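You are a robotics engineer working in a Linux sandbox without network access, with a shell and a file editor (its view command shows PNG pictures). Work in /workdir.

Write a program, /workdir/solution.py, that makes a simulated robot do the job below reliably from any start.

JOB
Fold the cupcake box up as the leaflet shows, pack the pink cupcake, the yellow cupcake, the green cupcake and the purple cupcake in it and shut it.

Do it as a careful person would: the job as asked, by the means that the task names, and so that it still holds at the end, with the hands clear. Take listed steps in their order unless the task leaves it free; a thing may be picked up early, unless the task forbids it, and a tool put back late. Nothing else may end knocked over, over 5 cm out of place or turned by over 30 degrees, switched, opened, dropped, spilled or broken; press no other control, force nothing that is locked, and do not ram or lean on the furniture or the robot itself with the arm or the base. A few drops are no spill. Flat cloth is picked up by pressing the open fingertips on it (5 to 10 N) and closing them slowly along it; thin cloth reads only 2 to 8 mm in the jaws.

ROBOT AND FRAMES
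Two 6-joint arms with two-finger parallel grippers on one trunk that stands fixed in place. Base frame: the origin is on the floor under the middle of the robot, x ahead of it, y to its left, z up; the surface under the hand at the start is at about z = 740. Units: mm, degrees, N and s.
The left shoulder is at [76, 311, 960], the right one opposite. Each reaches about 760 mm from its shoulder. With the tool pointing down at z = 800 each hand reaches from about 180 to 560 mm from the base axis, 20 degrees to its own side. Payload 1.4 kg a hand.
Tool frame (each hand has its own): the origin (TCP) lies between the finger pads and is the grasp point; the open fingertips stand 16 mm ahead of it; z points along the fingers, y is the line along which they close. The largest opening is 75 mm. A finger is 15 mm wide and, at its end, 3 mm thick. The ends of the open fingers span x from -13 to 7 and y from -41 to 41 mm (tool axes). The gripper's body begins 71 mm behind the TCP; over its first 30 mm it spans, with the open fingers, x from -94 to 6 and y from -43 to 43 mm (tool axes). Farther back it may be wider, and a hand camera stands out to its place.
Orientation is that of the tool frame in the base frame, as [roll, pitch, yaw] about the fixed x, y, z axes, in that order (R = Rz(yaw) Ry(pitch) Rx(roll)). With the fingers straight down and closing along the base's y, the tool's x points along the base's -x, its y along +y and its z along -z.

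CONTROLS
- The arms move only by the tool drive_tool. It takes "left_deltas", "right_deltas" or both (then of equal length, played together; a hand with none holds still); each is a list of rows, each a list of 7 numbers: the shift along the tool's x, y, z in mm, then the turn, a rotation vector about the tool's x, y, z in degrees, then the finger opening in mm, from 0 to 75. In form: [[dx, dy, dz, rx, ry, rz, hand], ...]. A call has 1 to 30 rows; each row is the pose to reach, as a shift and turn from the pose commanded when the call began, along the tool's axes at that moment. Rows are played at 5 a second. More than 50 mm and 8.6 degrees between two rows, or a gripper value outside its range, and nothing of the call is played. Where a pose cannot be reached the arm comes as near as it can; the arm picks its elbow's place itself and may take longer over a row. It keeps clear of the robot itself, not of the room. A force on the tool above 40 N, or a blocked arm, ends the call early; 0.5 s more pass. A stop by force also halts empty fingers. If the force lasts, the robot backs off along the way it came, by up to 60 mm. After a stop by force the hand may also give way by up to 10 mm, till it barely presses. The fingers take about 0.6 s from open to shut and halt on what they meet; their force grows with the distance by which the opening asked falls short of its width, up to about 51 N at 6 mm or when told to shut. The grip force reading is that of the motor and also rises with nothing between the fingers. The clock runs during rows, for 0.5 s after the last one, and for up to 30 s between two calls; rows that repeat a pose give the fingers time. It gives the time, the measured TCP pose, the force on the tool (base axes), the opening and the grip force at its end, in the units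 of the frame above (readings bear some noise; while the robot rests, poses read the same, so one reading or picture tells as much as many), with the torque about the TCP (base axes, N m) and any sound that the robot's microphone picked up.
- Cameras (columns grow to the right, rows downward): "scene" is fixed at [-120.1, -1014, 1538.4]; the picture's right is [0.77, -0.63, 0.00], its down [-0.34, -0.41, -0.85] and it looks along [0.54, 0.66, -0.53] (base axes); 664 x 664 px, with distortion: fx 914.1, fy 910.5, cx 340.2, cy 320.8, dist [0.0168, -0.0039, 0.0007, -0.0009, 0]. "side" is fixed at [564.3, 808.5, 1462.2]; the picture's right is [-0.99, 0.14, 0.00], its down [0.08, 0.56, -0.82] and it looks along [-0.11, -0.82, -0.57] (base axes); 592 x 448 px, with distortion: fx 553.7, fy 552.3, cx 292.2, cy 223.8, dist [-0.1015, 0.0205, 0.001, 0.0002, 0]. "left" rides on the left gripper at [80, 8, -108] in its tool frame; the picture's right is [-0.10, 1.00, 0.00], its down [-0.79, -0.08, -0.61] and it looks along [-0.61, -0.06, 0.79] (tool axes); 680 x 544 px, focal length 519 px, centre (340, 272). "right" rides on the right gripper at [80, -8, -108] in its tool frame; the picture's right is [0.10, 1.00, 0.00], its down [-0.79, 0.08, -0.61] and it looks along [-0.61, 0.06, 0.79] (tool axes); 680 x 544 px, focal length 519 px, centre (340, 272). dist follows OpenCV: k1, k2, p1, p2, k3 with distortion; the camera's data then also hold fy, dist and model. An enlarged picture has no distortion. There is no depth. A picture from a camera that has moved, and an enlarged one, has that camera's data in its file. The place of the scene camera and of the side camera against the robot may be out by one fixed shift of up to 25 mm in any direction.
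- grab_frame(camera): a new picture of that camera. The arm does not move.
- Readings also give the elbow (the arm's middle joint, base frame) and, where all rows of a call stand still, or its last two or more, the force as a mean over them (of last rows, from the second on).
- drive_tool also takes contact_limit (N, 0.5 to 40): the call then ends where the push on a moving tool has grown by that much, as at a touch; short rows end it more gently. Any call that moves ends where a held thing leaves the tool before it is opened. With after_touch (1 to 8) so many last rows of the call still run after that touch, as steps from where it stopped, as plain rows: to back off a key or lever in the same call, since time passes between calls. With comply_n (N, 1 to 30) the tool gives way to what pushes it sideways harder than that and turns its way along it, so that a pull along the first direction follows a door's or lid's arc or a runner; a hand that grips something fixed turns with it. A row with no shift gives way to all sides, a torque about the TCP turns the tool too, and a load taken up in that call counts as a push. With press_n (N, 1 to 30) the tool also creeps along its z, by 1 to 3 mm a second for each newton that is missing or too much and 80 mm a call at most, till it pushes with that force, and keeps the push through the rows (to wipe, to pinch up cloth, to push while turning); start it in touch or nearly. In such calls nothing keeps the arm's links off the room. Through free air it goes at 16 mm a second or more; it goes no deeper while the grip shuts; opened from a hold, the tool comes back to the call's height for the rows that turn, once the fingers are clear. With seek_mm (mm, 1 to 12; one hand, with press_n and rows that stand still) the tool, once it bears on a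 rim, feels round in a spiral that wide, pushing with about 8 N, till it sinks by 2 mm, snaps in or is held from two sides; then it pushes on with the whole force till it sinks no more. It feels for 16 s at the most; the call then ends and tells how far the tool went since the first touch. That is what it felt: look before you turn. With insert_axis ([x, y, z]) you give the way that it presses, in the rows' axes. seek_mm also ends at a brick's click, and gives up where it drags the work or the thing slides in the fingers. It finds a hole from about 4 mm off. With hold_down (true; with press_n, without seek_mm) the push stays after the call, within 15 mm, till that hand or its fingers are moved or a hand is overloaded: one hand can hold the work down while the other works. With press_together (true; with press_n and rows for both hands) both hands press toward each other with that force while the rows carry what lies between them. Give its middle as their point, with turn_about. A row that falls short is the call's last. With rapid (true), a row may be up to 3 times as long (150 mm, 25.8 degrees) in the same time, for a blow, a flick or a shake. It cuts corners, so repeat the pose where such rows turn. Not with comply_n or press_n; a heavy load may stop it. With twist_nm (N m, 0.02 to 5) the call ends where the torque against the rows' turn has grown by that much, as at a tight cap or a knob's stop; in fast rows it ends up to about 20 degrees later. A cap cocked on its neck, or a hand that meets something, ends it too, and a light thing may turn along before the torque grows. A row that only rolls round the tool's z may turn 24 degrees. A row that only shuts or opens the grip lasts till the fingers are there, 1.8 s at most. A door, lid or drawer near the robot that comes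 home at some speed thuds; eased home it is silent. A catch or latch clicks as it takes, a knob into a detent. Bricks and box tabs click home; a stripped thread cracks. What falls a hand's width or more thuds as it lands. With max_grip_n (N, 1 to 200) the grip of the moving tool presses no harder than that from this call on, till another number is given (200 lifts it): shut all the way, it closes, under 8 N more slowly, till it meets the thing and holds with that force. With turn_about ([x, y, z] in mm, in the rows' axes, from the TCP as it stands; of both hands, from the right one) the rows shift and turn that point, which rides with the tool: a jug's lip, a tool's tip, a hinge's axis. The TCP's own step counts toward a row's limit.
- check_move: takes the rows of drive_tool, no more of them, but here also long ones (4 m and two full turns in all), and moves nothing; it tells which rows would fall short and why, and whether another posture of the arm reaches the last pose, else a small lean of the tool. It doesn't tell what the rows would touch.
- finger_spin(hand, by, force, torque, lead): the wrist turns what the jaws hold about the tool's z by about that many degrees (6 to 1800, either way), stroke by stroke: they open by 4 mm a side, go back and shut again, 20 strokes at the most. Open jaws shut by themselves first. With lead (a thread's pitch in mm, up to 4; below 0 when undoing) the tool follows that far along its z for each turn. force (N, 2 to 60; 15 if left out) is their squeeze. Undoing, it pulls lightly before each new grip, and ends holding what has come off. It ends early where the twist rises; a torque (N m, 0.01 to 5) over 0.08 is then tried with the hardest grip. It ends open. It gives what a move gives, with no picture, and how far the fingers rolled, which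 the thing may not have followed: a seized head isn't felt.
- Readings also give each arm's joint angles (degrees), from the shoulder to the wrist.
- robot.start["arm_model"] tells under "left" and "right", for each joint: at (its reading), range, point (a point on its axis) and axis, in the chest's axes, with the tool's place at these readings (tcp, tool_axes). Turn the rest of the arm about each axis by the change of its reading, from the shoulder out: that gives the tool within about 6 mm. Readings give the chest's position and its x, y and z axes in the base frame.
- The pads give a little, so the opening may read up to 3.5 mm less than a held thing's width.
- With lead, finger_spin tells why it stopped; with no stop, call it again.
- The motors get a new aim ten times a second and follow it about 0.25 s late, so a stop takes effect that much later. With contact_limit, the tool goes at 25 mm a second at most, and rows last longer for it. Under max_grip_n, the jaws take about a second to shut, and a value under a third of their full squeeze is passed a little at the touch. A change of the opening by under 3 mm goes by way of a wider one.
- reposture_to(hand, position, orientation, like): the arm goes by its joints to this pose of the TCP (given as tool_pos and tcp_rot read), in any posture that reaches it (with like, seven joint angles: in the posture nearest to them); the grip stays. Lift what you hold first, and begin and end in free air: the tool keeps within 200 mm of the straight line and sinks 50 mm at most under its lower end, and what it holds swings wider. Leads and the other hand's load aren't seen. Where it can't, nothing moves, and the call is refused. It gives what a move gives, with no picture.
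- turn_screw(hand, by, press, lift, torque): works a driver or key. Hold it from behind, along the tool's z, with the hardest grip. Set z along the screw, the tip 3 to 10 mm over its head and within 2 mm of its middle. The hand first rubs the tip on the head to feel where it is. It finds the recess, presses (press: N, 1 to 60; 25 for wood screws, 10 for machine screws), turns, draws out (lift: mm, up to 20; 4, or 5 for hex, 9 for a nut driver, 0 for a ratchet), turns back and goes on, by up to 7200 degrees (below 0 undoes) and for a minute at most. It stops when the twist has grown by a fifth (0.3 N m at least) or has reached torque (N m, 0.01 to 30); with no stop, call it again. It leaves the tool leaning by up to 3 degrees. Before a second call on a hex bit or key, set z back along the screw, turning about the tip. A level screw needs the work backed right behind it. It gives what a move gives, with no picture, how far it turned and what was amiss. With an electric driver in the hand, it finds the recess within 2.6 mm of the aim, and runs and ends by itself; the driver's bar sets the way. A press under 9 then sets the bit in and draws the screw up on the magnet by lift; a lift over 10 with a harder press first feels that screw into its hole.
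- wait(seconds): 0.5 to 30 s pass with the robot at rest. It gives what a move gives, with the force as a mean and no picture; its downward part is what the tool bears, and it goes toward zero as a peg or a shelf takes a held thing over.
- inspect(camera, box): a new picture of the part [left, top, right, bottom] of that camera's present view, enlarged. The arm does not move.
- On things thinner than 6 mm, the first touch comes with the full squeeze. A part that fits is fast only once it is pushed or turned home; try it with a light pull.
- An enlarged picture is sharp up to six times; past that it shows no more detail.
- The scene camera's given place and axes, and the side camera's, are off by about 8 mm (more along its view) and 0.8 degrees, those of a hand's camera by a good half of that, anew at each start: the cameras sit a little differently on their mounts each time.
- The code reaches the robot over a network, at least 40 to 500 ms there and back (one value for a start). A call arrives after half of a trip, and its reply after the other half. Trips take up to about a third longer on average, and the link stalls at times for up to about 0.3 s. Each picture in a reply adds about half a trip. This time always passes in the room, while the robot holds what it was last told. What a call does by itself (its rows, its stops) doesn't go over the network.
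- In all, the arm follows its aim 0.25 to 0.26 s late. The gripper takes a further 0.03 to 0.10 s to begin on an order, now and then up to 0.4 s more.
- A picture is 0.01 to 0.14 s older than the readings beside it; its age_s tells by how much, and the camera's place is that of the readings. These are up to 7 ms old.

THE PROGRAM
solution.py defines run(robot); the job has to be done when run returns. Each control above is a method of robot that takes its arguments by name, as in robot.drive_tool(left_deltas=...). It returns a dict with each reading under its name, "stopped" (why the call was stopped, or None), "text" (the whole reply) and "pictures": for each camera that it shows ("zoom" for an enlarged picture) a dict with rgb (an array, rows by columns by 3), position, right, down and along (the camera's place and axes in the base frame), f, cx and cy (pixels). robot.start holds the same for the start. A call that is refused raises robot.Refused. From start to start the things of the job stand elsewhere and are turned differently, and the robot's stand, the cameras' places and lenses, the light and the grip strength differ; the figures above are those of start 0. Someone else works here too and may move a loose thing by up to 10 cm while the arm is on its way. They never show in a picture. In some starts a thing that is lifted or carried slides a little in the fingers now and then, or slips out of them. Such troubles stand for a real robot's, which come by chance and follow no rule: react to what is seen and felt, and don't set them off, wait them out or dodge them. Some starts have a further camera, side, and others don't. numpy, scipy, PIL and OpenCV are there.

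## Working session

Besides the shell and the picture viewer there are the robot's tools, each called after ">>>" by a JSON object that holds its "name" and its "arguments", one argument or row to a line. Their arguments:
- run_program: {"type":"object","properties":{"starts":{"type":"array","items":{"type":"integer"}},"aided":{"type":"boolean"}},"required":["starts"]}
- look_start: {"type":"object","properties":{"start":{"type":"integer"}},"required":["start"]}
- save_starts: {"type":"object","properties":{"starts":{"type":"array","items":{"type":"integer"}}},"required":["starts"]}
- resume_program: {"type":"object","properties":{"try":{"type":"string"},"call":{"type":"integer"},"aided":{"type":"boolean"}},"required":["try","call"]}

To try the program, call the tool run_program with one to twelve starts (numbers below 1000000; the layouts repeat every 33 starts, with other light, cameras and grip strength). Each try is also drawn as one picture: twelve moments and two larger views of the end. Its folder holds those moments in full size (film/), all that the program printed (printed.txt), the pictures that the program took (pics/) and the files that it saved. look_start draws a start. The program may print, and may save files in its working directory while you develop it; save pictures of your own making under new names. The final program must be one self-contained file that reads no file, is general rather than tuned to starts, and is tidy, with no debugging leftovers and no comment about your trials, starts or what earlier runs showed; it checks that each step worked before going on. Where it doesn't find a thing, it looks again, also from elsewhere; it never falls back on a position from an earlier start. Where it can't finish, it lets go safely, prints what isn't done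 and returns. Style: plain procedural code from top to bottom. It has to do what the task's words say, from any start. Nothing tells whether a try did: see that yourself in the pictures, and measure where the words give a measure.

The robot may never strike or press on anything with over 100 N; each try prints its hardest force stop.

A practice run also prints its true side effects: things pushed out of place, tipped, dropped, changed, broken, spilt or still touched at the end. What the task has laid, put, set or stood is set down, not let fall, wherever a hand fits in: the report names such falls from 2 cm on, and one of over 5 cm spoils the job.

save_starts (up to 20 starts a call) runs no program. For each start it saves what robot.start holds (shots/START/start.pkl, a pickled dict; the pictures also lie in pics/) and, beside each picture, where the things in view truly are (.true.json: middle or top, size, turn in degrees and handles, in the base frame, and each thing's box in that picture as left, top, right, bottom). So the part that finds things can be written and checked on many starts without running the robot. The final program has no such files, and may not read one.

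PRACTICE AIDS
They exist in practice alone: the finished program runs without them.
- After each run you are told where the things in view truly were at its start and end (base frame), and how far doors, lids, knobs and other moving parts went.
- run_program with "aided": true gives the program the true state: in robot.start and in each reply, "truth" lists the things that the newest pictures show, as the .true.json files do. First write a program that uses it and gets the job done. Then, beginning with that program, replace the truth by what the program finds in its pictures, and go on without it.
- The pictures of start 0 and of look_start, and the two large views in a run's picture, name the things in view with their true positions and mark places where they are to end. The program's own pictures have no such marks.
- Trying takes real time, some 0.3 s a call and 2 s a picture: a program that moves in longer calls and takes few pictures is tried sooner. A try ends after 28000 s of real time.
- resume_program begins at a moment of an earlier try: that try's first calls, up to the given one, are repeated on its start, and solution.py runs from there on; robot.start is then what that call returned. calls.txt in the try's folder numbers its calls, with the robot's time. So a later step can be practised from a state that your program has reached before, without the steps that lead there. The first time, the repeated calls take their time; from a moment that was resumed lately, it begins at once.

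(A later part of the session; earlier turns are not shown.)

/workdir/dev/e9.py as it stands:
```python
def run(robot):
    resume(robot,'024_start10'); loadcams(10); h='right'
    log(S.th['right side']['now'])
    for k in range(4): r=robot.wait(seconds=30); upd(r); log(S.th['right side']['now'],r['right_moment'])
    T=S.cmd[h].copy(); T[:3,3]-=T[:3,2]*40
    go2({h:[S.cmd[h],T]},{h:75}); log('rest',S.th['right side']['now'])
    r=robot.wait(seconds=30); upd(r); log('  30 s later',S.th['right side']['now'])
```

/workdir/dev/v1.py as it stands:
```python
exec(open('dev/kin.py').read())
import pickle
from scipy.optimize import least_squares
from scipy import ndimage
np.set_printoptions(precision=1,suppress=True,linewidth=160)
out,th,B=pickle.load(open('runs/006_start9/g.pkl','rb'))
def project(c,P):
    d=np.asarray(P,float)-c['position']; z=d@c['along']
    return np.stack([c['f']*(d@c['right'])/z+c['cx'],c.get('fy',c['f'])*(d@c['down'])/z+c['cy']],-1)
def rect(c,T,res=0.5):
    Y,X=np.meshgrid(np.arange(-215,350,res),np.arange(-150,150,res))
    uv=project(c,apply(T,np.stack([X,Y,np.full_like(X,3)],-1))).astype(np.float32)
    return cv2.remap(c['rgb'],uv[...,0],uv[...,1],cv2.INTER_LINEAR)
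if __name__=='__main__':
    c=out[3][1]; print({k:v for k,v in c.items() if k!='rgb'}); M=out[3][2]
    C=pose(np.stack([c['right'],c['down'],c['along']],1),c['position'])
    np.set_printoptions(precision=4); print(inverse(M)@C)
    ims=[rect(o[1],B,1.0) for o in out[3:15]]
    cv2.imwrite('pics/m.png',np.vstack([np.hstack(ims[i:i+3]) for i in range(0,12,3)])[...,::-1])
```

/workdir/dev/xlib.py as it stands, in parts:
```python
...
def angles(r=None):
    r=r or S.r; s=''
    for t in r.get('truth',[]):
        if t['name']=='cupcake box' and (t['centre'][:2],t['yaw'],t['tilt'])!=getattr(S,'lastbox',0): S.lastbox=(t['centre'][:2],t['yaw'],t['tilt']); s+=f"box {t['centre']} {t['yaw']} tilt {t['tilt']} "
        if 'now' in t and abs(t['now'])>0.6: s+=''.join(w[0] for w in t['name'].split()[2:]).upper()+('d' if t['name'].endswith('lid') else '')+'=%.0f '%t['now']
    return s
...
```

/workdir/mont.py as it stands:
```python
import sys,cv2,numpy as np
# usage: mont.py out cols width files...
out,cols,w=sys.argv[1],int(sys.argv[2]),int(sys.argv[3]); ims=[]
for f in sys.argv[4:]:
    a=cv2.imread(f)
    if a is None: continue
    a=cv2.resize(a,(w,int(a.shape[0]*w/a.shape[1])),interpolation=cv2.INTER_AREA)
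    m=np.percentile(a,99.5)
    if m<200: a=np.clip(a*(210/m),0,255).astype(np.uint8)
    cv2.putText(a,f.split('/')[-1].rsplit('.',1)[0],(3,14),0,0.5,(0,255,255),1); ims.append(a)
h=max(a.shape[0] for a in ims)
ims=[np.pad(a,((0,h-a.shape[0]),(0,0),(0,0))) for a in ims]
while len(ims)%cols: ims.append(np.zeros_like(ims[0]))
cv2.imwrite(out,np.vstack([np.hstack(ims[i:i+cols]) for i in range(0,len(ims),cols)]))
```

View /workdir/pics/leaf.png

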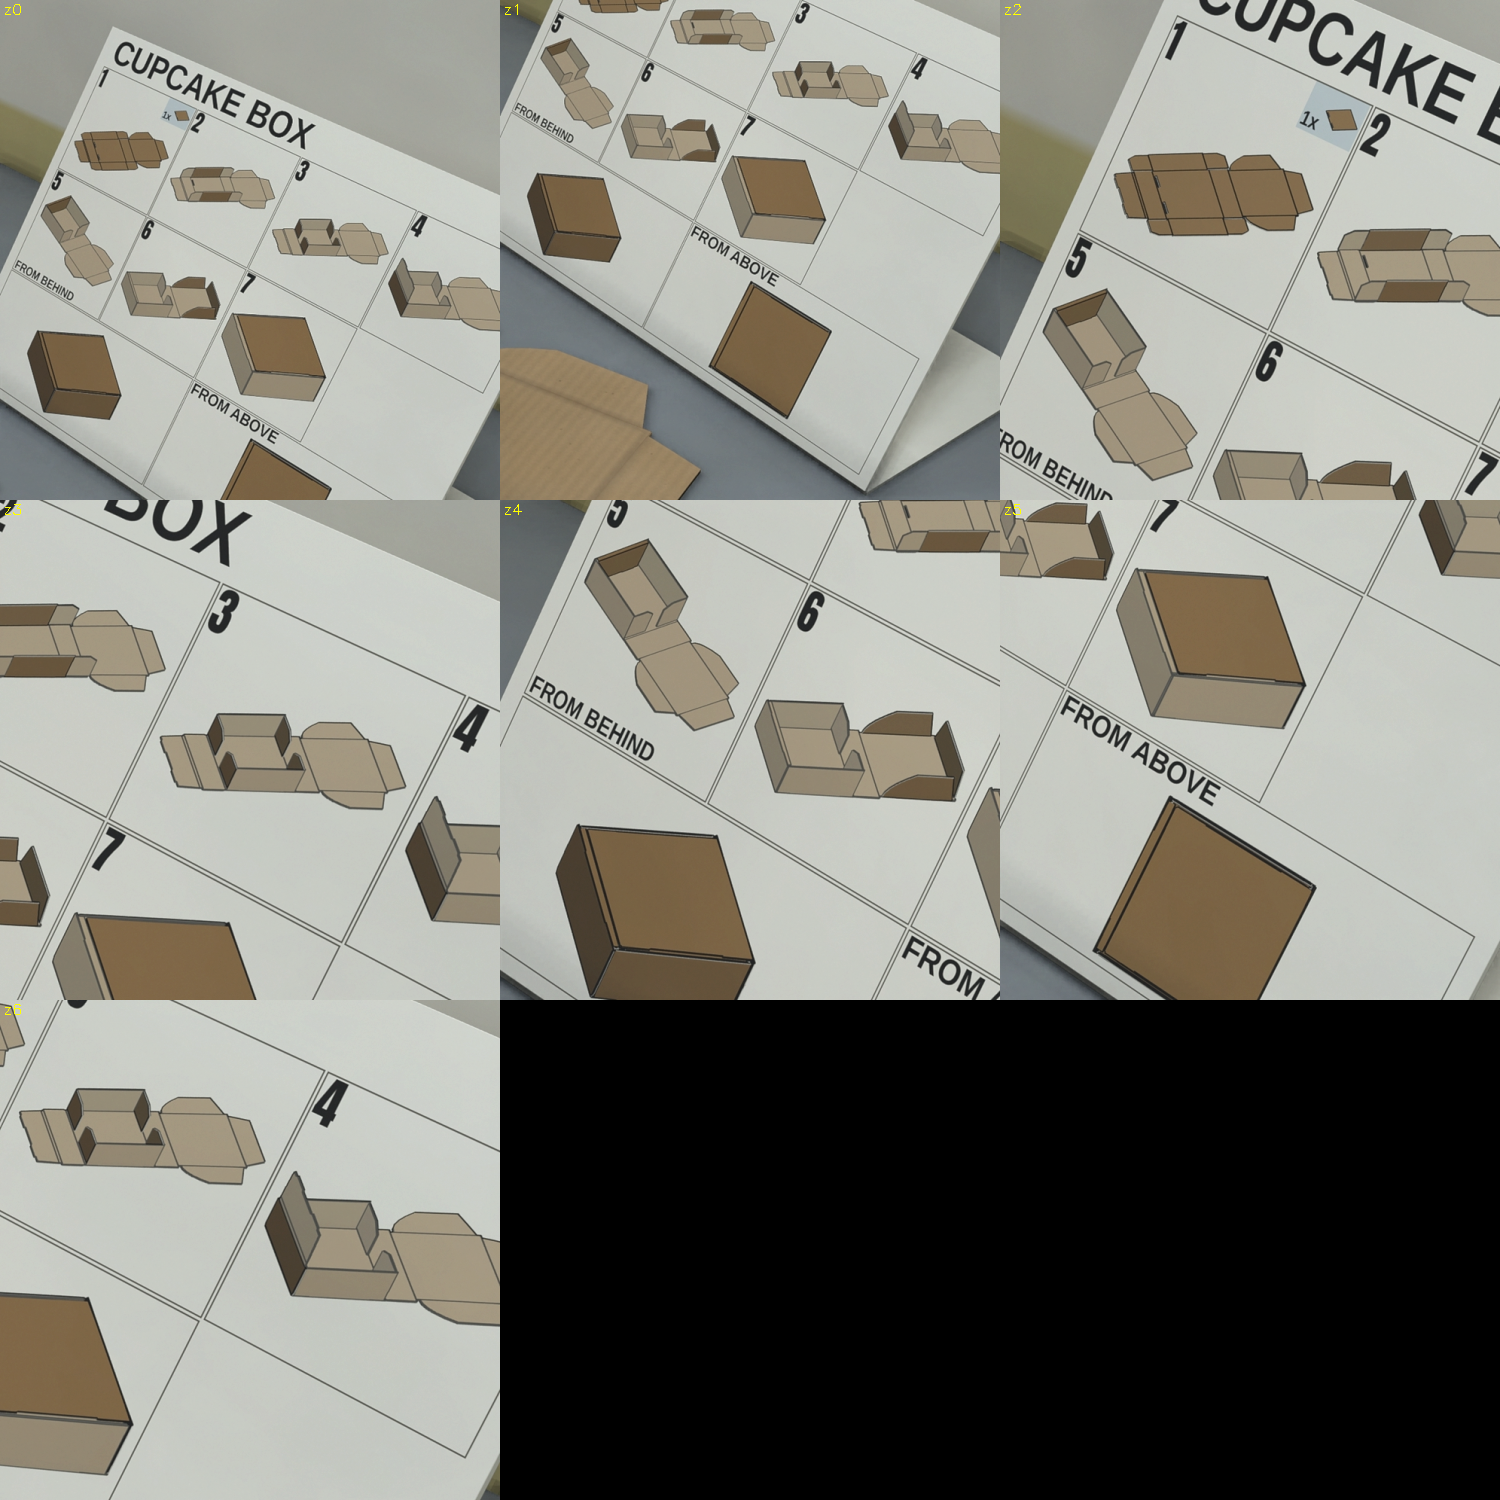

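View /workdir/pics/top.png

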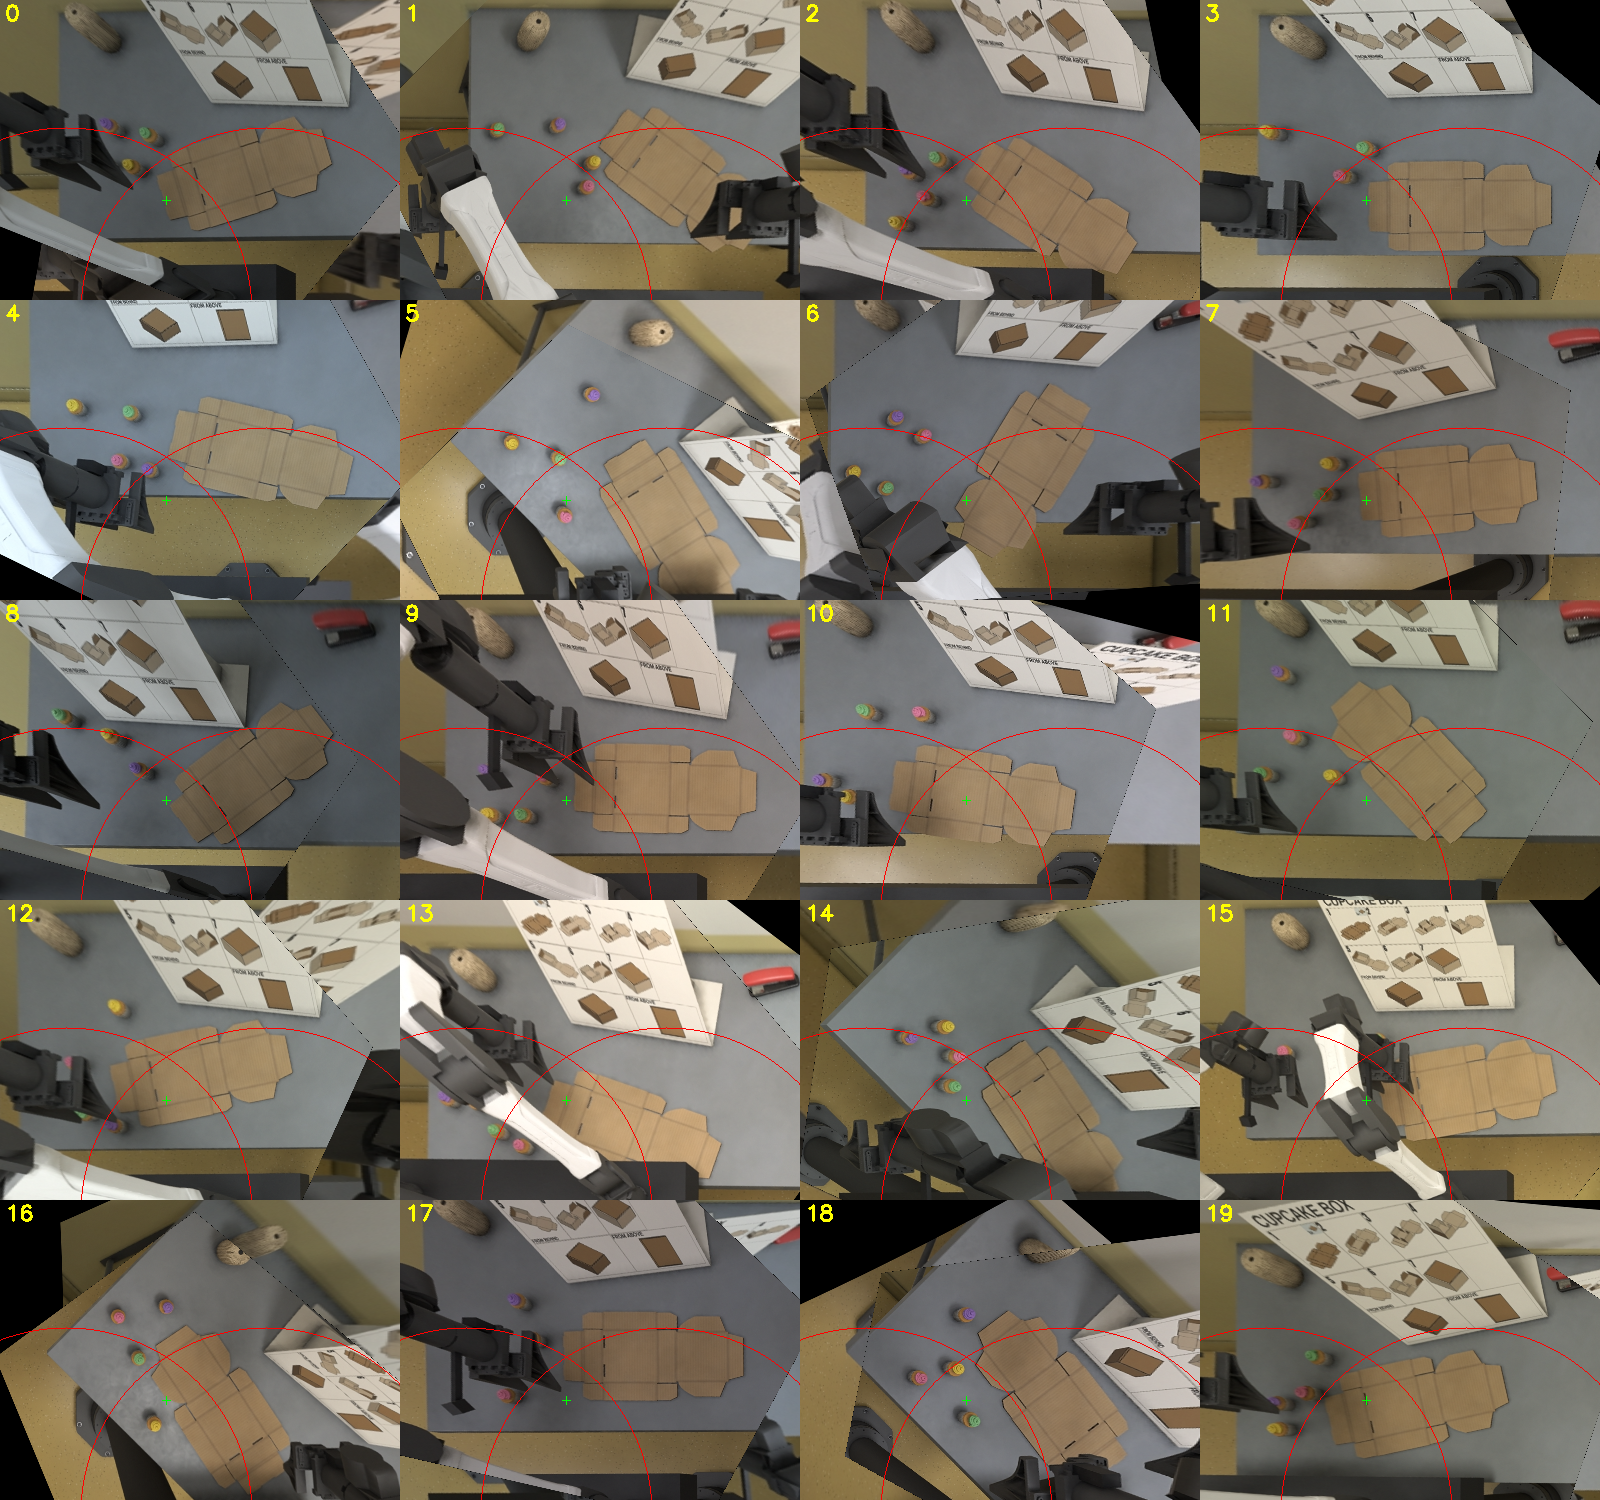

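```bash
cd /workdir; cat dev/v2.py dev/v3.py dev/v4.py; ls runs/006_start9 | head -40; python - <<'E'
import pickle
s=pickle.load(open('shots/9/start.pkl','rb'))
print([k for k in s]); print({k:(v if k!='rgb' else v.shape) for k,v in s['pictures']['right'].items()}); print({k:(v if k!='rgb' else v.shape) for k,v in s['pictures']['scene'].items()})
E
```

```text
exec(open('dev/v1.py').read().split("if __name__")[0])
half=[(0,-193.8),(24,-193.8),(26,-196.5),(58,-196.5),(60,-193.8),(72,-193.8),(74,-141.4),None,(79,-137),(117,-137),(128,-119),(128,-78),(130,-78),(130,78),(128,78),(128,119),(117,137),(79,137),None,(72,140),(90,146),(105,162),(119,187),(119,265),(72,283),(72,288),(66,288),(55,332.5),(0,332.5)]
def samples(half):
    P=[];N=[];I=[]
    for sg in (1,-1):
        for i,(a,b) in enumerate(zip(half,half[1:])):
            if a is None or b is None: continue
            a=np.array(a,float);b=np.array(b,float);L=np.linalg.norm(b-a)
            if L<9: continue
            t=(b-a)/L; n=np.array([t[1],-t[0]])
            for u in np.arange(3,L-2,3.): P.append([*(a+t*u)*[sg,1],3]); N.append([*n*[sg,1],0]); I.append(i)
    return np.array(P),np.array(N),np.array(I)
def cam(c,C): return dict(c,position=C[:3,3],right=C[:3,0],down=C[:3,1],along=C[:3,2])
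def fit(c,P,N):
    C=inverse(B)@pose(np.stack([c['right'],c['down'],c['along']],1),c['position'])
    im=cv2.GaussianBlur(c['rgb'].astype(np.float32),(0,0),0.7); br=im[...,0]-im[...,2]; val=im.mean(-1)
    for rad in (40,25,12,6,4,4):
        k=cam(c,C); u=project(k,P); t=project(k,P+np.cross(N,UP))-u; t/=np.linalg.norm(t,axis=1)[:,None]
        n=np.stack([t[:,1],-t[:,0]],1); n*=np.sign(((project(k,P+N)-u)*n).sum(1))[:,None]
        s=np.arange(-rad-3,rad+3.1,.5); q=(u[:,None]+s[None,:,None]*n[:,None]-0.5).astype(np.float32)
        a=cv2.remap(br,q[...,0],q[...,1],cv2.INTER_LINEAR,borderValue=np.nan); v=cv2.remap(val,q[...,0],q[...,1],cv2.INTER_LINEAR)
        g=np.nan_to_num(a[:,:-4]-a[:,4:])[:,4:-4]; vo=np.maximum(v[:,12:],0); g=np.where(vo>85,g,0) if rad>12 else g
        j=g.argmax(1); ok=(g.max(1)>20)&(j>0)&(j<g.shape[1]-1)&(np.take_along_axis(v,np.minimum(j[:,None]+12,v.shape[1]-1),1)[:,0]>70)
        i=np.arange(len(j)); jj=np.clip(j,1,g.shape[1]-2); y0,y1,y2=g[i,jj-1],g[i,jj],g[i,jj+1]
        off=s[6:-6][jj]+.25*(y0-y2)/np.minimum(y0-2*y1+y2,-1e-6)
        tgt=u+off[:,None]*n
        def f(x): return np.r_[((project(cam(c,C@pose(rot(x[:3]),x[3:])),P[ok])-tgt[ok])*n[ok]).sum(1),x[:3]*.3,x[3:]*.05]
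        x=least_squares(f,np.zeros(6),loss='cauchy',f_scale=max(rad/8,.6)).x; C=C@pose(rot(x[:3]),x[3:])
    return C,ok,tgt,n
if __name__=='__main__':
    P,N,I=samples(half); st=[]
    for o in out[3:]:
        C,ok,tgt,n=fit(o[1],P,N); k=cam(o[1],C)
        m=rect(k,np.eye(4),0.33).astype(np.float32); m[m.mean(-1)<75]=np.nan; st.append(m[450:]); st.append(m[::-1][449:-1] if len(m)%2==0 else m[::-1][450:])
    import warnings; warnings.simplefilter('ignore')
    st=[s[:455] for s in st]
    m=np.nan_to_num(np.nanmedian(np.array(st),0)).astype(np.uint8)
    m=np.ascontiguousarray(m)
    for y in range(-210,350,10):
        X=int((y+215)/.33); cv2.line(m,(X,0),(X,8 if y%50 else 455),(0,0,255),1)
        if y%50==0: cv2.putText(m,str(y),(X+2,25),0,.45,(0,0,255))
    for x in range(0,150,10):
        Y=int((x+150)/.33)-450; cv2.line(m,(0,Y),(8 if x%50 else 2000,Y),(0,0,255),1)
    for p in half:
        if p: cv2.circle(m,(int((p[1]+215)/.33),int((p[0]+150)/.33)-450),2,(255,0,0),-1)
    cv2.imwrite('pics/m.png',m[...,::-1])
exec(open("dev/v2.py").read().rsplit("if __name__",1)[0])
half=[(0,-192.8),(24,-192.8),(26,-195.7),(58,-195.7),(60,-192.8),(71.5,-192.8),(74.5,-141.4),None,(80,-137.5),(118,-137.5),(128.2,-119),(128.2,-78),(130,-78),(130,78),(128.2,78),(128.2,119),(118,137.5),(80,137.5),None,(73,140),(82.5,142),(92,148),(101,158),(110,171),(119,189),(119,265),(74,281),(72,288),(69,288),(57.5,333.5),(0,333.5)]
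P,N,I=samples(half)
F=[fit(o[1],P,N) for o in out[3:]]
segs=sorted(set(I)); 
U=np.zeros(len(P))
for i in segs:
    a=np.array(half[i]);b=np.array(half[i+1]); m=I==i; U[m]=(np.c_[abs(P[m,0]),P[m,1]]-a)@(b-a)/((b-a)@(b-a))
si=np.searchsorted(segs,I)
def f(x):
    d=x[:2*len(segs)].reshape(-1,2); Q=P+N*(d[si,0]*(1-U)+d[si,1]*U)[:,None]; r=[d.ravel()*.2,d[segs.index(12)]*30]
    for o,(C,ok,tgt,n),y in zip(out[3:],F,x[2*len(segs):].reshape(-1,6)):
        r.append(((project(cam(o[1],C@pose(rot(y[:3]),y[3:])),Q[ok])-tgt[ok])*n[ok]).sum(1)); r.append(y*.01)
    return np.concatenate(r)
s=least_squares(f,np.zeros(2*len(segs)+6*len(F)),loss='cauchy',f_scale=.4)
for i,d in zip(segs,s.x[:2*len(segs)].reshape(-1,2)): print(half[i],half[i+1],d)
print('med',np.median(abs(s.fun)))
Cs=[B@F[i][0]@pose(rot(y[:3]),y[3:]) for i,y in enumerate(s.x[2*len(segs):].reshape(-1,6))]
data=[]
for o,C,ff in zip(out[3:],Cs,F):
    c=o[1]; C0=pose(np.stack([c['right'],c['down'],c['along']],1),c['position']); M=o[2]
    Tt=C@inverse(C0)@M
    print(ff[1].sum(),np.array(o[3]),'tip err',apply(Tt,[0,0,16])-apply(M,[0,0,16]),'rot(tool)',rot_vector(M[:3,:3].T@Tt[:3,:3]),'cmd',np.round(joint_angles('right',o[4])-joint_angles('right',M),1))
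    data.append((M,C,C0,o[4],ff[1].sum()))
pickle.dump(data,open('dev/cal9.pkl','wb'))
exec(open('dev/kin.py').read())
import pickle
from scipy.optimize import least_squares
np.set_printoptions(precision=2,suppress=True,linewidth=160)
def chain(hand,q):
    s=SIDE[hand]; a=math.radians(-s*q[0]); rad=np.array([math.cos(a),math.sin(a),0]); lat=np.array([-rad[1],rad[0],0])
    d=lambda t: rad*math.sin(math.radians(t))+UP*math.cos(math.radians(t))
    p0=np.array([60,300*s,960.]); p1=p0+20*rad; p2=p1+264*d(q[1]); p3=p2+252.2*d(q[1]+q[2]-13.75); pt=q[1]+q[2]+q[3]; p4=p3+74*d(pt)
    x0=d(pt+90); z=rot(x0*-s*(q[4]-90))@d(pt); x=rot(z*-s*q[5])@x0
    T=pose(np.stack([x,np.cross(z,x),z],1),p4+166.2*z+44.2*x)
    return T,[p0,p1,p2,p3,p4,p4],[-s*UP,lat,lat,lat,-s*x0,-s*z]
def grav(hand,q):
    T,p,ax=chain(hand,q)
    ms=[(1,1.3,(p[1]+p[2])/2+.2*(p[2]-p[1])),(2,1.0,(p[2]+p[3])/2),(3,.45,(p[3]+p[4])/2),(4,.4,p[4]+40*T[:3,2]),(5,.6,apply(T,[-40,0,-90]))]
    return np.array([sum(ax[j]@np.cross((c-p[j])/1000,-UP*9.81*m) for k,m,c in ms if k>=j) for j in range(6)])
data=pickle.load(open('dev/cal9.pkl','rb'))
Q=[joint_angles('right',d[0]) for d in data]
print(abs(chain('right',Q[3])[0]-data[3][0]).max())
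E=[joint_angles('right',d[3])-q for d,q in zip(data,Q)]
G=[grav('right',q) for q in Q]
X0=inverse(data[0][0])@data[0][2]
def res(x,mode):
    r=[]; X=X0@pose(rot(x[6:9]),x[9:12]); W=pose(rot([0,0,x[14]]),[x[12],x[13],0])
    for q,g,e,d in zip(Q,G,E,data):
        if d[4]<100: continue
        dq=x[:6]+(mode>0)*x[15:21]*g+(mode>1)*x[21:27]*np.tanh(g/.05)+(mode>2)*x[27:33]*np.tanh(e/.1)
        T=chain('right',q+dq)[0]; Tt=pose(np.eye(3),[437,-223,0])@W@pose(np.eye(3),[-437,223,0])@d[1]@inverse(X)
        r.append(np.r_[apply(Tt,[0,0,16])-apply(T,[0,0,16]),rot_vector(Tt[:3,:3]@T[:3,:3].T)*3])
    return np.array(r)
for mode in range(4):
    s=least_squares(lambda x:np.r_[res(x,mode).ravel(),x[:12]*.05,x[12:15]*2,x[15:]*.1],np.zeros(33)); x=s.x
    print(mode,'rms',res(x,mode).std(0),'\n off',x[:6],'he',x[6:12],'W',x[12:15],'\n g',x[15:21],'bl',x[21:27],'dir',x[27:33])
print(np.array(G).std(0),np.array(G).mean(0))
for s in range(8):
    st=pickle.load(open(f'shots/{s}/start.pkl','rb'))
    for h in SIDE:
        c=st['pictures'][h]; M=pose(Rotation.from_euler('xyz',st[h+'_tcp_rot'],degrees=True).as_matrix(), st[h+'_tool_pos'])
        X=inverse(M)@pose(np.stack([c['right'],c['down'],c['along']],1),c['position']); print(s,h,X[:3,3],rot_vector(X[:3,:3]),st[h+'_opening'],end=' | ')
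    print()
ims=[cv2.resize(pickle.load(open(f'shots/{s}/start.pkl','rb'))['pictures']['right']['rgb'][160:260,150:520],None,fx=1,fy=1) for s in range(12)]
for a in ims: a[:,45]=255; a[:,320]=255; a[23]=255; a[46]=255
cv2.imwrite('pics/m.png',np.vstack([np.hstack(ims[i:i+3]) for i in range(0,12,3)])[...,::-1])
calls.txt
film
film.png
g.pkl
log.txt
pics
printed.txt
s01.jpg
s02.jpg
s03.jpg
s04.jpg
s05.jpg
s06.jpg
s07.jpg
s08.jpg
s09.jpg
s10.jpg
s11.jpg
s12.jpg
s13.jpg
s14.jpg
s15.jpg
s16.jpg
s17.jpg
s18.jpg
s19.jpg
s20.jpg
s21.jpg
s22.jpg
s23.jpg
s24.jpg
s25.jpg
s26.jpg
s27.jpg
s28.jpg
s29.jpg
solution.py
['stopped', 'text', 'time', 'left_tool_pos', 'left_tcp_rot', 'left_wrist_force', 'left_moment', 'left_opening', 'left_gripper_force', 'left_joint angles', 'left_elbow', 'right_tool_pos', 'right_tcp_rot', 'right_wrist_force', 'right_moment', 'right_opening', 'right_gripper_force', 'right_joint angles', 'right_elbow', 'chest position', 'chest axes', 'pictures', 'arm_model']
{'position': array([ 257.9, -214.1, 1058.7]), 'right': array([-0.0964,  0.9953,  0.0052]), 'down': array([0.7871, 0.0731, 0.6125]), 'along': array([ 0.6092,  0.0631, -0.7905]), 'f': 519.3, 'cx': 340.0, 'cy': 272.0, 'age_s': 0.015, 'rgb': (544, 680, 3)}
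{'position': array([  16.1, -713.5, 1481.5]), 'right': array([ 0.8443, -0.5358,  0.    ]), 'down': array([-0.3792, -0.5975, -0.7066]), 'along': array([ 0.3786,  0.5966, -0.7076]), 'f': 587.0, 'cx': 340.2, 'cy': 320.8, 'fy': 584.7, 'dist': array([ 0.0168, -0.0039,  0.0007, -0.0009,  0.    ]), 'model': 'radial', 'age_s': 0.086, 'rgb': (664, 664, 3)}
```

```bash
cd /workdir; ls runs/024_start10 runs/023_start10 runs/027_start10 | grep -v st_ | head -60; python mont.py pics/m.png 3 520 shots/9/pics/*side.png shots/5/pics/*scene.png shots/13/pics/*scene.png shots/9/pics/*right.png $(ls runs/024_start10/s*.jpg | head -2)
```

```text
runs/023_start10:
calls.txt
film
film.png
log.txt
pics
printed.txt
s01.jpg
solution.py

runs/024_start10:
calls.txt
film
film.png
log.txt
printed.txt
solution.py

runs/027_start10:
calls.txt
film
film.png
log.txt
printed.txt
solution.pyls: cannot access 'runs/024_start10/s*.jpg': No such file or directory
```

View /workdir/pics/m.png

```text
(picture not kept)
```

```bash
cd /workdir
mkdir -p src; cat > src/a_kin.py <<'E'
import math

import cv2
import numpy as np
from scipy import ndimage
from scipy.optimize import least_squares
from scipy.spatial.transform import Rotation

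TABLE_Z = 740.0
X, Y, UP = np.eye(3)
SIDE = {"left": 1.0, "right": -1.0}
OTHER = {"left": "right", "right": "left"}


# ---------------------------------------------------------------- poses

def unit(v):
    v = np.asarray(v, float)
    return v / np.linalg.norm(v)


def rot(vector):
    """Rotation matrix of a rotation vector given in degrees."""
    return cv2.Rodrigues(np.radians(np.asarray(vector, float)))[0]


def rot_vector(R):
    return np.degrees(Rotation.from_matrix(R).as_rotvec())


def pose(R, p):
    T = np.eye(4)
    T[:3, :3] = R
    T[:3, 3] = p
    return T


def shift(d):
    return pose(np.eye(3), d)


def turn(point, vector):
    """The turn by a rotation vector about an axis through the point."""
    R = rot(vector)
    return pose(R, np.asarray(point, float) - R @ np.asarray(point, float))


def inverse(T):
    return pose(T[:3, :3].T, -T[:3, :3].T @ T[:3, 3])


def apply(T, points):
    return np.asarray(points, float) @ T[:3, :3].T + T[:3, 3]


def between(A, B, t):
    return pose(A[:3, :3] @ rot(t * rot_vector(A[:3, :3].T @ B[:3, :3])), A[:3, 3] * (1 - t) + B[:3, 3] * t)


def wrap(angle):
    return (angle + 180.0) % 360.0 - 180.0


def heading(angle):
    return np.array([math.cos(math.radians(angle)), math.sin(math.radians(angle)), 0.0])


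def bearing(v):
    return math.degrees(math.atan2(v[1], v[0]))


def tool(tip, along, camera):
    """The tool pose with the fingertips at tip, pointing along, and the camera on the given side."""
    z = unit(along)
    x = unit(np.asarray(camera, float) - z * (z @ camera))
    return pose(np.stack([x, np.cross(z, x), z], 1), np.asarray(tip, float) - 16.0 * z)


def tip_of(T):
    return T[..., :3, 3] + 16.0 * T[..., :3, 2]


# ---------------------------------------------------------------- the arms' geometry

LOW = np.array([-148.0, -88.0, 2.0, -88.0, 2.0, -118.0])
HIGH = np.array([173.0, 118.0, 175.0, 88.0, 178.0, 118.0])


def shoulder(hand):
    return np.array([60.0, 300.0 * SIDE[hand], 960.0])


def joint_angles(hand, T):
    """Joint angles (elbow up) for a tool pose or an array of them; the elbow is straight where out of reach."""
    s = SIDE[hand]
    x, z = T[..., :3, 0], T[..., :3, 2]
    w = T[..., :3, 3] - 166.2 * z - 44.2 * x - shoulder(hand)
    azimuth = np.arctan2(w[..., 1], w[..., 0])
    radial = np.stack([np.cos(azimuth), np.sin(azimuth), 0 * azimuth], -1)
    pitch = np.arctan2((z * radial).sum(-1), z[..., 2]) % (2 * np.pi)
    r = np.hypot(w[..., 0], w[..., 1]) - 20.0 - 74.0 * np.sin(pitch)
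    h = w[..., 2] - 74.0 * np.cos(pitch)
    elbow = np.arccos(np.clip((r * r + h * h - 264.0 ** 2 - 252.2 ** 2) / (2 * 264.0 * 252.2), -1, 1))
    lean = np.arctan2(r, h) - np.arctan2(252.2 * np.sin(elbow), 264.0 + 252.2 * np.cos(elbow))
    elbow = elbow + np.radians(13.75)
    swing = np.arcsin(np.clip((z * np.cross(UP, radial)).sum(-1), -1, 1))
    x0 = np.cos(pitch)[..., None] * radial - np.sin(pitch)[..., None] * UP
    roll = np.arctan2((x * np.cross(z, x0)).sum(-1), (x * x0).sum(-1))
    return np.degrees(np.stack([-s * azimuth, lean, elbow, pitch - lean - elbow, s * swing + np.pi / 2, -s * roll], -1))


def chain(hand, q):
    """The tool pose for these joint angles, with a point on each joint's axis and the axes."""
    s = SIDE[hand]
    radial = heading(-s * q[0])
    lateral = np.array([-radial[1], radial[0], 0.0])

    def leaning(angle):
        return radial * math.sin(math.radians(angle)) + UP * math.cos(math.radians(angle))

    pitch = q[1] + q[2] + q[3]
    root = shoulder(hand) + 20.0 * radial
    elbow = root + 264.0 * leaning(q[1])
    wrist = elbow + 252.2 * leaning(q[1] + q[2] - 13.75)
    swivel = wrist + 74.0 * leaning(pitch)
    x0 = leaning(pitch + 90.0)
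    swing = math.radians(s * (q[4] - 90.0))
    z = leaning(pitch) * math.cos(swing) + lateral * math.sin(swing)
    y0 = lateral * math.cos(swing) - leaning(pitch) * math.sin(swing)
    roll = math.radians(-s * q[5])
    x = x0 * math.cos(roll) + y0 * math.sin(roll)
    y = y0 * math.cos(roll) - x0 * math.sin(roll)
    return (pose(np.stack([x, y, z], 1), swivel + 166.2 * z + 44.2 * x),
            np.array([shoulder(hand), root, elbow, wrist, swivel, swivel]),
            np.array([-s * UP, lateral, lateral, lateral, -s * x0, -s * z]))


# Balls (tool x, y, z, radius) that cover the camera, the gripper's body and the wrist.
HULL = np.array([[80.0, 0.0, -108.0, 28.0], [-44.0, 0.0, -166.0, 50.0], [-44.0, 0.0, -115.0, 35.0],
                 [-88.0, 33.0, -82.0, 12.0], [-88.0, -33.0, -82.0, 12.0], [0.0, 33.0, -82.0, 12.0],
                 [0.0, -33.0, -82.0, 12.0]])


def hull_points(T):
    return np.einsum("...ij,kj->...ki", T[..., :3, :3], HULL[:, :3]) + T[..., None, :3, 3]


def reach_margin(hand, T):
    """How far poses are from the joints' limits (degrees), the table and the robot's body (in 3 mm)."""
    q = joint_angles(hand, T)
    joints = np.minimum(np.minimum(q - LOW, HIGH - q).min(-1), (q[..., 2] - 32.0) / 2)
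    balls = hull_points(T)
    body = (np.maximum(balls[..., 0] - 140.0, balls[..., 2] - 1010.0) - HULL[:, 3]).min(-1)
    table = (balls[..., 2] - HULL[:, 3] - TABLE_Z).min(-1)
    return np.minimum(joints, np.minimum(body / 3, table))
E
cat > src/b_box.py <<'E'


# ---------------------------------------------------------------- the box

CARD = 3.0


def box_panels():
    """Each panel's parent, a point of its crease, the way out from the crease and its outline, as it lies flat."""
    def symmetric(half):
        return half + [(-x, y) for x, y in half[::-1]]

    panels = {
        "base": (None, (0, 0), X, symmetric([(76.5, -81.5), (76.5, 81.5)])),
        "front": ("base", (0, -81.5), -Y, symmetric([(74.1, -134.7), (74.1, -81.5)])),
        "rim": ("front", (0, -134.7), -Y, symmetric([(74.1, -141.4), (74.1, -134.7)])),
        "inner": ("rim", (0, -141.4), -Y, symmetric([(24, -193.7), (26, -196.7), (58, -196.7), (60, -193.7),
                                                     (71.2, -193.7), (74.1, -141.4)])),
        "back": ("base", (0, 81.5), Y, symmetric([(74.1, 81.5), (74.1, 134.8)])),
        "lid": ("back", (0, 134.8), Y, symmetric([(72, 134.8), (72, 288)])),
        "flap": ("lid", (0, 288), Y, symmetric([(67.8, 288), (55.9, 333.5)]))}
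    ear = [(80, 78), (128.1, 78), (128.1, 119), (118.3, 138.7), (80, 138.7)]
    wing = [(72, 140.8), (82, 143.2), (91, 149.4), (99.6, 159.2), (108.2, 172), (117.5, 190), (117.5, 264), (72, 282)]
    for name, s in (("right", 1), ("left", -1)):
        def mirrored(outline, t=1):
            return [(s * x, t * y) for x, y in outline][::s * t]

        panels[name + " side"] = ("base", (s * 76.5, 0), s * X, mirrored([(76.5, -78), (130, -78), (130, 78), (76.5, 78)]))
        panels[name + " front ear"] = (name + " side", (s * 104, -78), -Y, mirrored(ear, -1))
        panels[name + " back ear"] = (name + " side", (s * 104, 78), Y, mirrored(ear))
        panels[name + " wing"] = ("lid", (s * 72, 227), s * X, mirrored(wing))
    return {name: {"parent": parent, "crease": np.array([*point, CARD / 2]), "out": out, "axis": np.cross(out, UP),
                   "outline": np.array([(x, y, CARD / 2) for x, y in outline])}
            for name, (parent, point, out, outline) in panels.items()}


PANELS = box_panels()


def place_pose(place):
    """The pose of the box's base for a place (x, y, turn) on the table."""
    return pose(rot(UP * place[2]), [place[0], place[1], TABLE_Z])


def folded(name, angles):
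    """The pose that takes a panel from lying flat to where these crease angles put it."""
    panel = PANELS[name]
    if panel["parent"] is None:
        return np.eye(4)
    return folded(panel["parent"], angles) @ turn(panel["crease"], panel["axis"] * angles.get(name, 0.0))
E
cat > dev/feas.py <<'E'
exec(open('src/a_kin.py').read()+open('src/b_box.py').read())
xs=np.arange(240,600,20); ys=np.arange(-400,301,25); yaws=np.arange(90,271,15)
G=np.array([[[place_pose((x,y,a)) for y in ys] for x in xs] for a in yaws])
def P(name,r,al,beta,cam,along=0,ang={}):
    p=PANELS[name]; c=p['axis']*cam
    T=tool(p['crease']+p['out']*r+c*along,-p['out']*math.cos(math.radians(beta))-c*math.sin(math.radians(beta)),c)
    return np.array([folded(name,{**ang,name:a})@T for a in al])
def feas(h,opts):
    return np.max([reach_margin(h,G[...,None,:,:]@o).min(-1) for o in opts],0)
acts={}
for n in ('right side','left side','inner','right wing','left wing','flap'):
    acts[n]=[P(n,22,[48,90,120,147],b,c,al) for b in (-10,0,10,20) for c in (1,-1) for al in ((-40,0,40) if 'side' in n or n=='inner' else (0,))]
def ear(n):
    p=PANELS[n]; s=p['parent']; o=np.sign(p['crease'][0])
    return [np.array([folded(n,{n:a,s:90})@tool(p['crease']+p['out']*35,-o*X+p['out']*t,p['out']*c) for a in (0,50,100,155)]) for c in (1,-1) for t in (0,)]
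for n in ('right front ear','left front ear','right back ear','left back ear'): acts[n]=ear(n)
rows=[]
for n,o in acts.items():
    L=feas('left',o)>3; R=feas('right',o)>3
    im=np.zeros(L.shape+(3,),np.uint8)+40; im[L,2]=255; im[R,1]=255
    im[:,:,list(ys).index(0),0]=200; im[:,list(xs).index(400),:,0]=200
    im=np.hstack([np.pad(cv2.resize(a[::-1,::-1],None,fx=4,fy=4,interpolation=0),((2,2),(2,2),(0,0)),constant_values=255) for a in im])
    cv2.putText(im,n,(2,14),0,.45,(255,255,255)); rows.append(im)
top=np.zeros((20,rows[0].shape[1],3),np.uint8)
for i,a in enumerate(yaws): cv2.putText(top,str(a),(i*120+40,15),0,.5,(255,255,255))
cv2.imwrite('pics/m.png',np.vstack([top]+rows))
E
time python dev/feas.py
```

```text
real	0m20.593s
user	0m14.578s
sys	0m0.998s
```

View /workdir/pics/m.png

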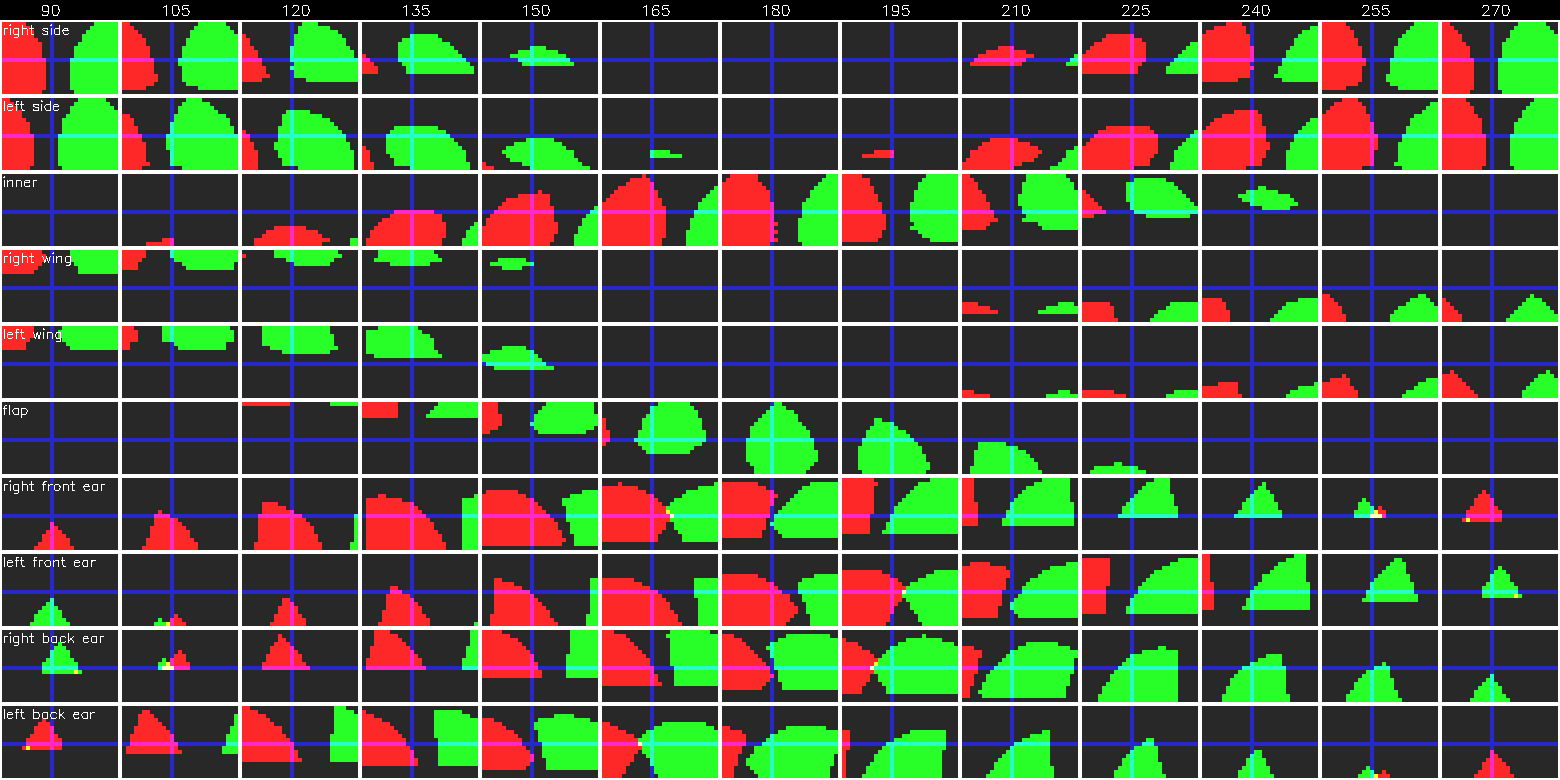

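```bash
cd /workdir
python - <<'E'
exec(open('src/a_kin.py').read())
import pickle
np.set_printoptions(precision=2,suppress=True,linewidth=160)
data=pickle.load(open('dev/cal9.pkl','rb'))
E=np.array([joint_angles('right',d[3])-joint_angles('right',d[0]) for d in data]); print(E.mean(0),E.std(0),abs(E).max(0))
D=np.array([tip_of(d[3])-tip_of(d[0]) for d in data]); print(D.mean(0),D.std(0))
ims=[]
for s in range(0,20):
    st=pickle.load(open(f'shots/{s}/start.pkl','rb'))
    for h in SIDE:
        c=st['pictures'][h]; M=pose(Rotation.from_euler('xyz',st[h+'_tcp_rot'],degrees=True).as_matrix(), st[h+'_tool_pos'])
        C=inverse(M)@pose(np.stack([c['right'],c['down'],c['along']],1),c['position'])
        w=st[h+'_opening']/2
        if s<2: print(h,C[:3,3],c['f'],c['cx'],c['cy'],w)
        row=[]
        for sg in (-1,1):
            P=apply(inverse(C),[[6.5,sg*w,16],[6.5,sg*(w+3),16],[-6.5,sg*w,16],[6.5,sg*w,-15]]); u=P[:,:2]/P[:,2:]*c['f']+[c['cx'],c['cy']]
            x,y=u[0].astype(int); a=cv2.resize(c['rgb'][y-40:y+60,x-45:x+45],None,fx=1.5,fy=1.5)
            for v in u: cv2.circle(a,tuple(((v-[x-45,y-40])*1.5).astype(int).tolist()),2,(255,0,0),-1)
            row.append(a)
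        ims.append(np.hstack(row))
cv2.imwrite('pics/m.png',np.vstack([np.hstack(ims[i:i+5]) for i in range(0,20,5)])[...,::-1])
E
```

```text
[-0.04 -0.11  0.03  0.02 -0.04  0.02] [0.33 0.55 0.66 0.45 0.26 0.37] [0.77 1.06 1.88 1.35 0.49 0.61]
[-0.44  0.02  0.55] [1.45 1.76 1.84]
left [  79.98    6.93 -107.47] 519.3 340.0 272.0 37.45
right [  79.19   -7.32 -107.69] 519.3 340.0 272.0 37.7
left [  78.84    7.85 -107.36] 519.3 340.0 272.0 37.45
right [  80.51   -7.34 -108.12] 519.3 340.0 272.0 37.45
```

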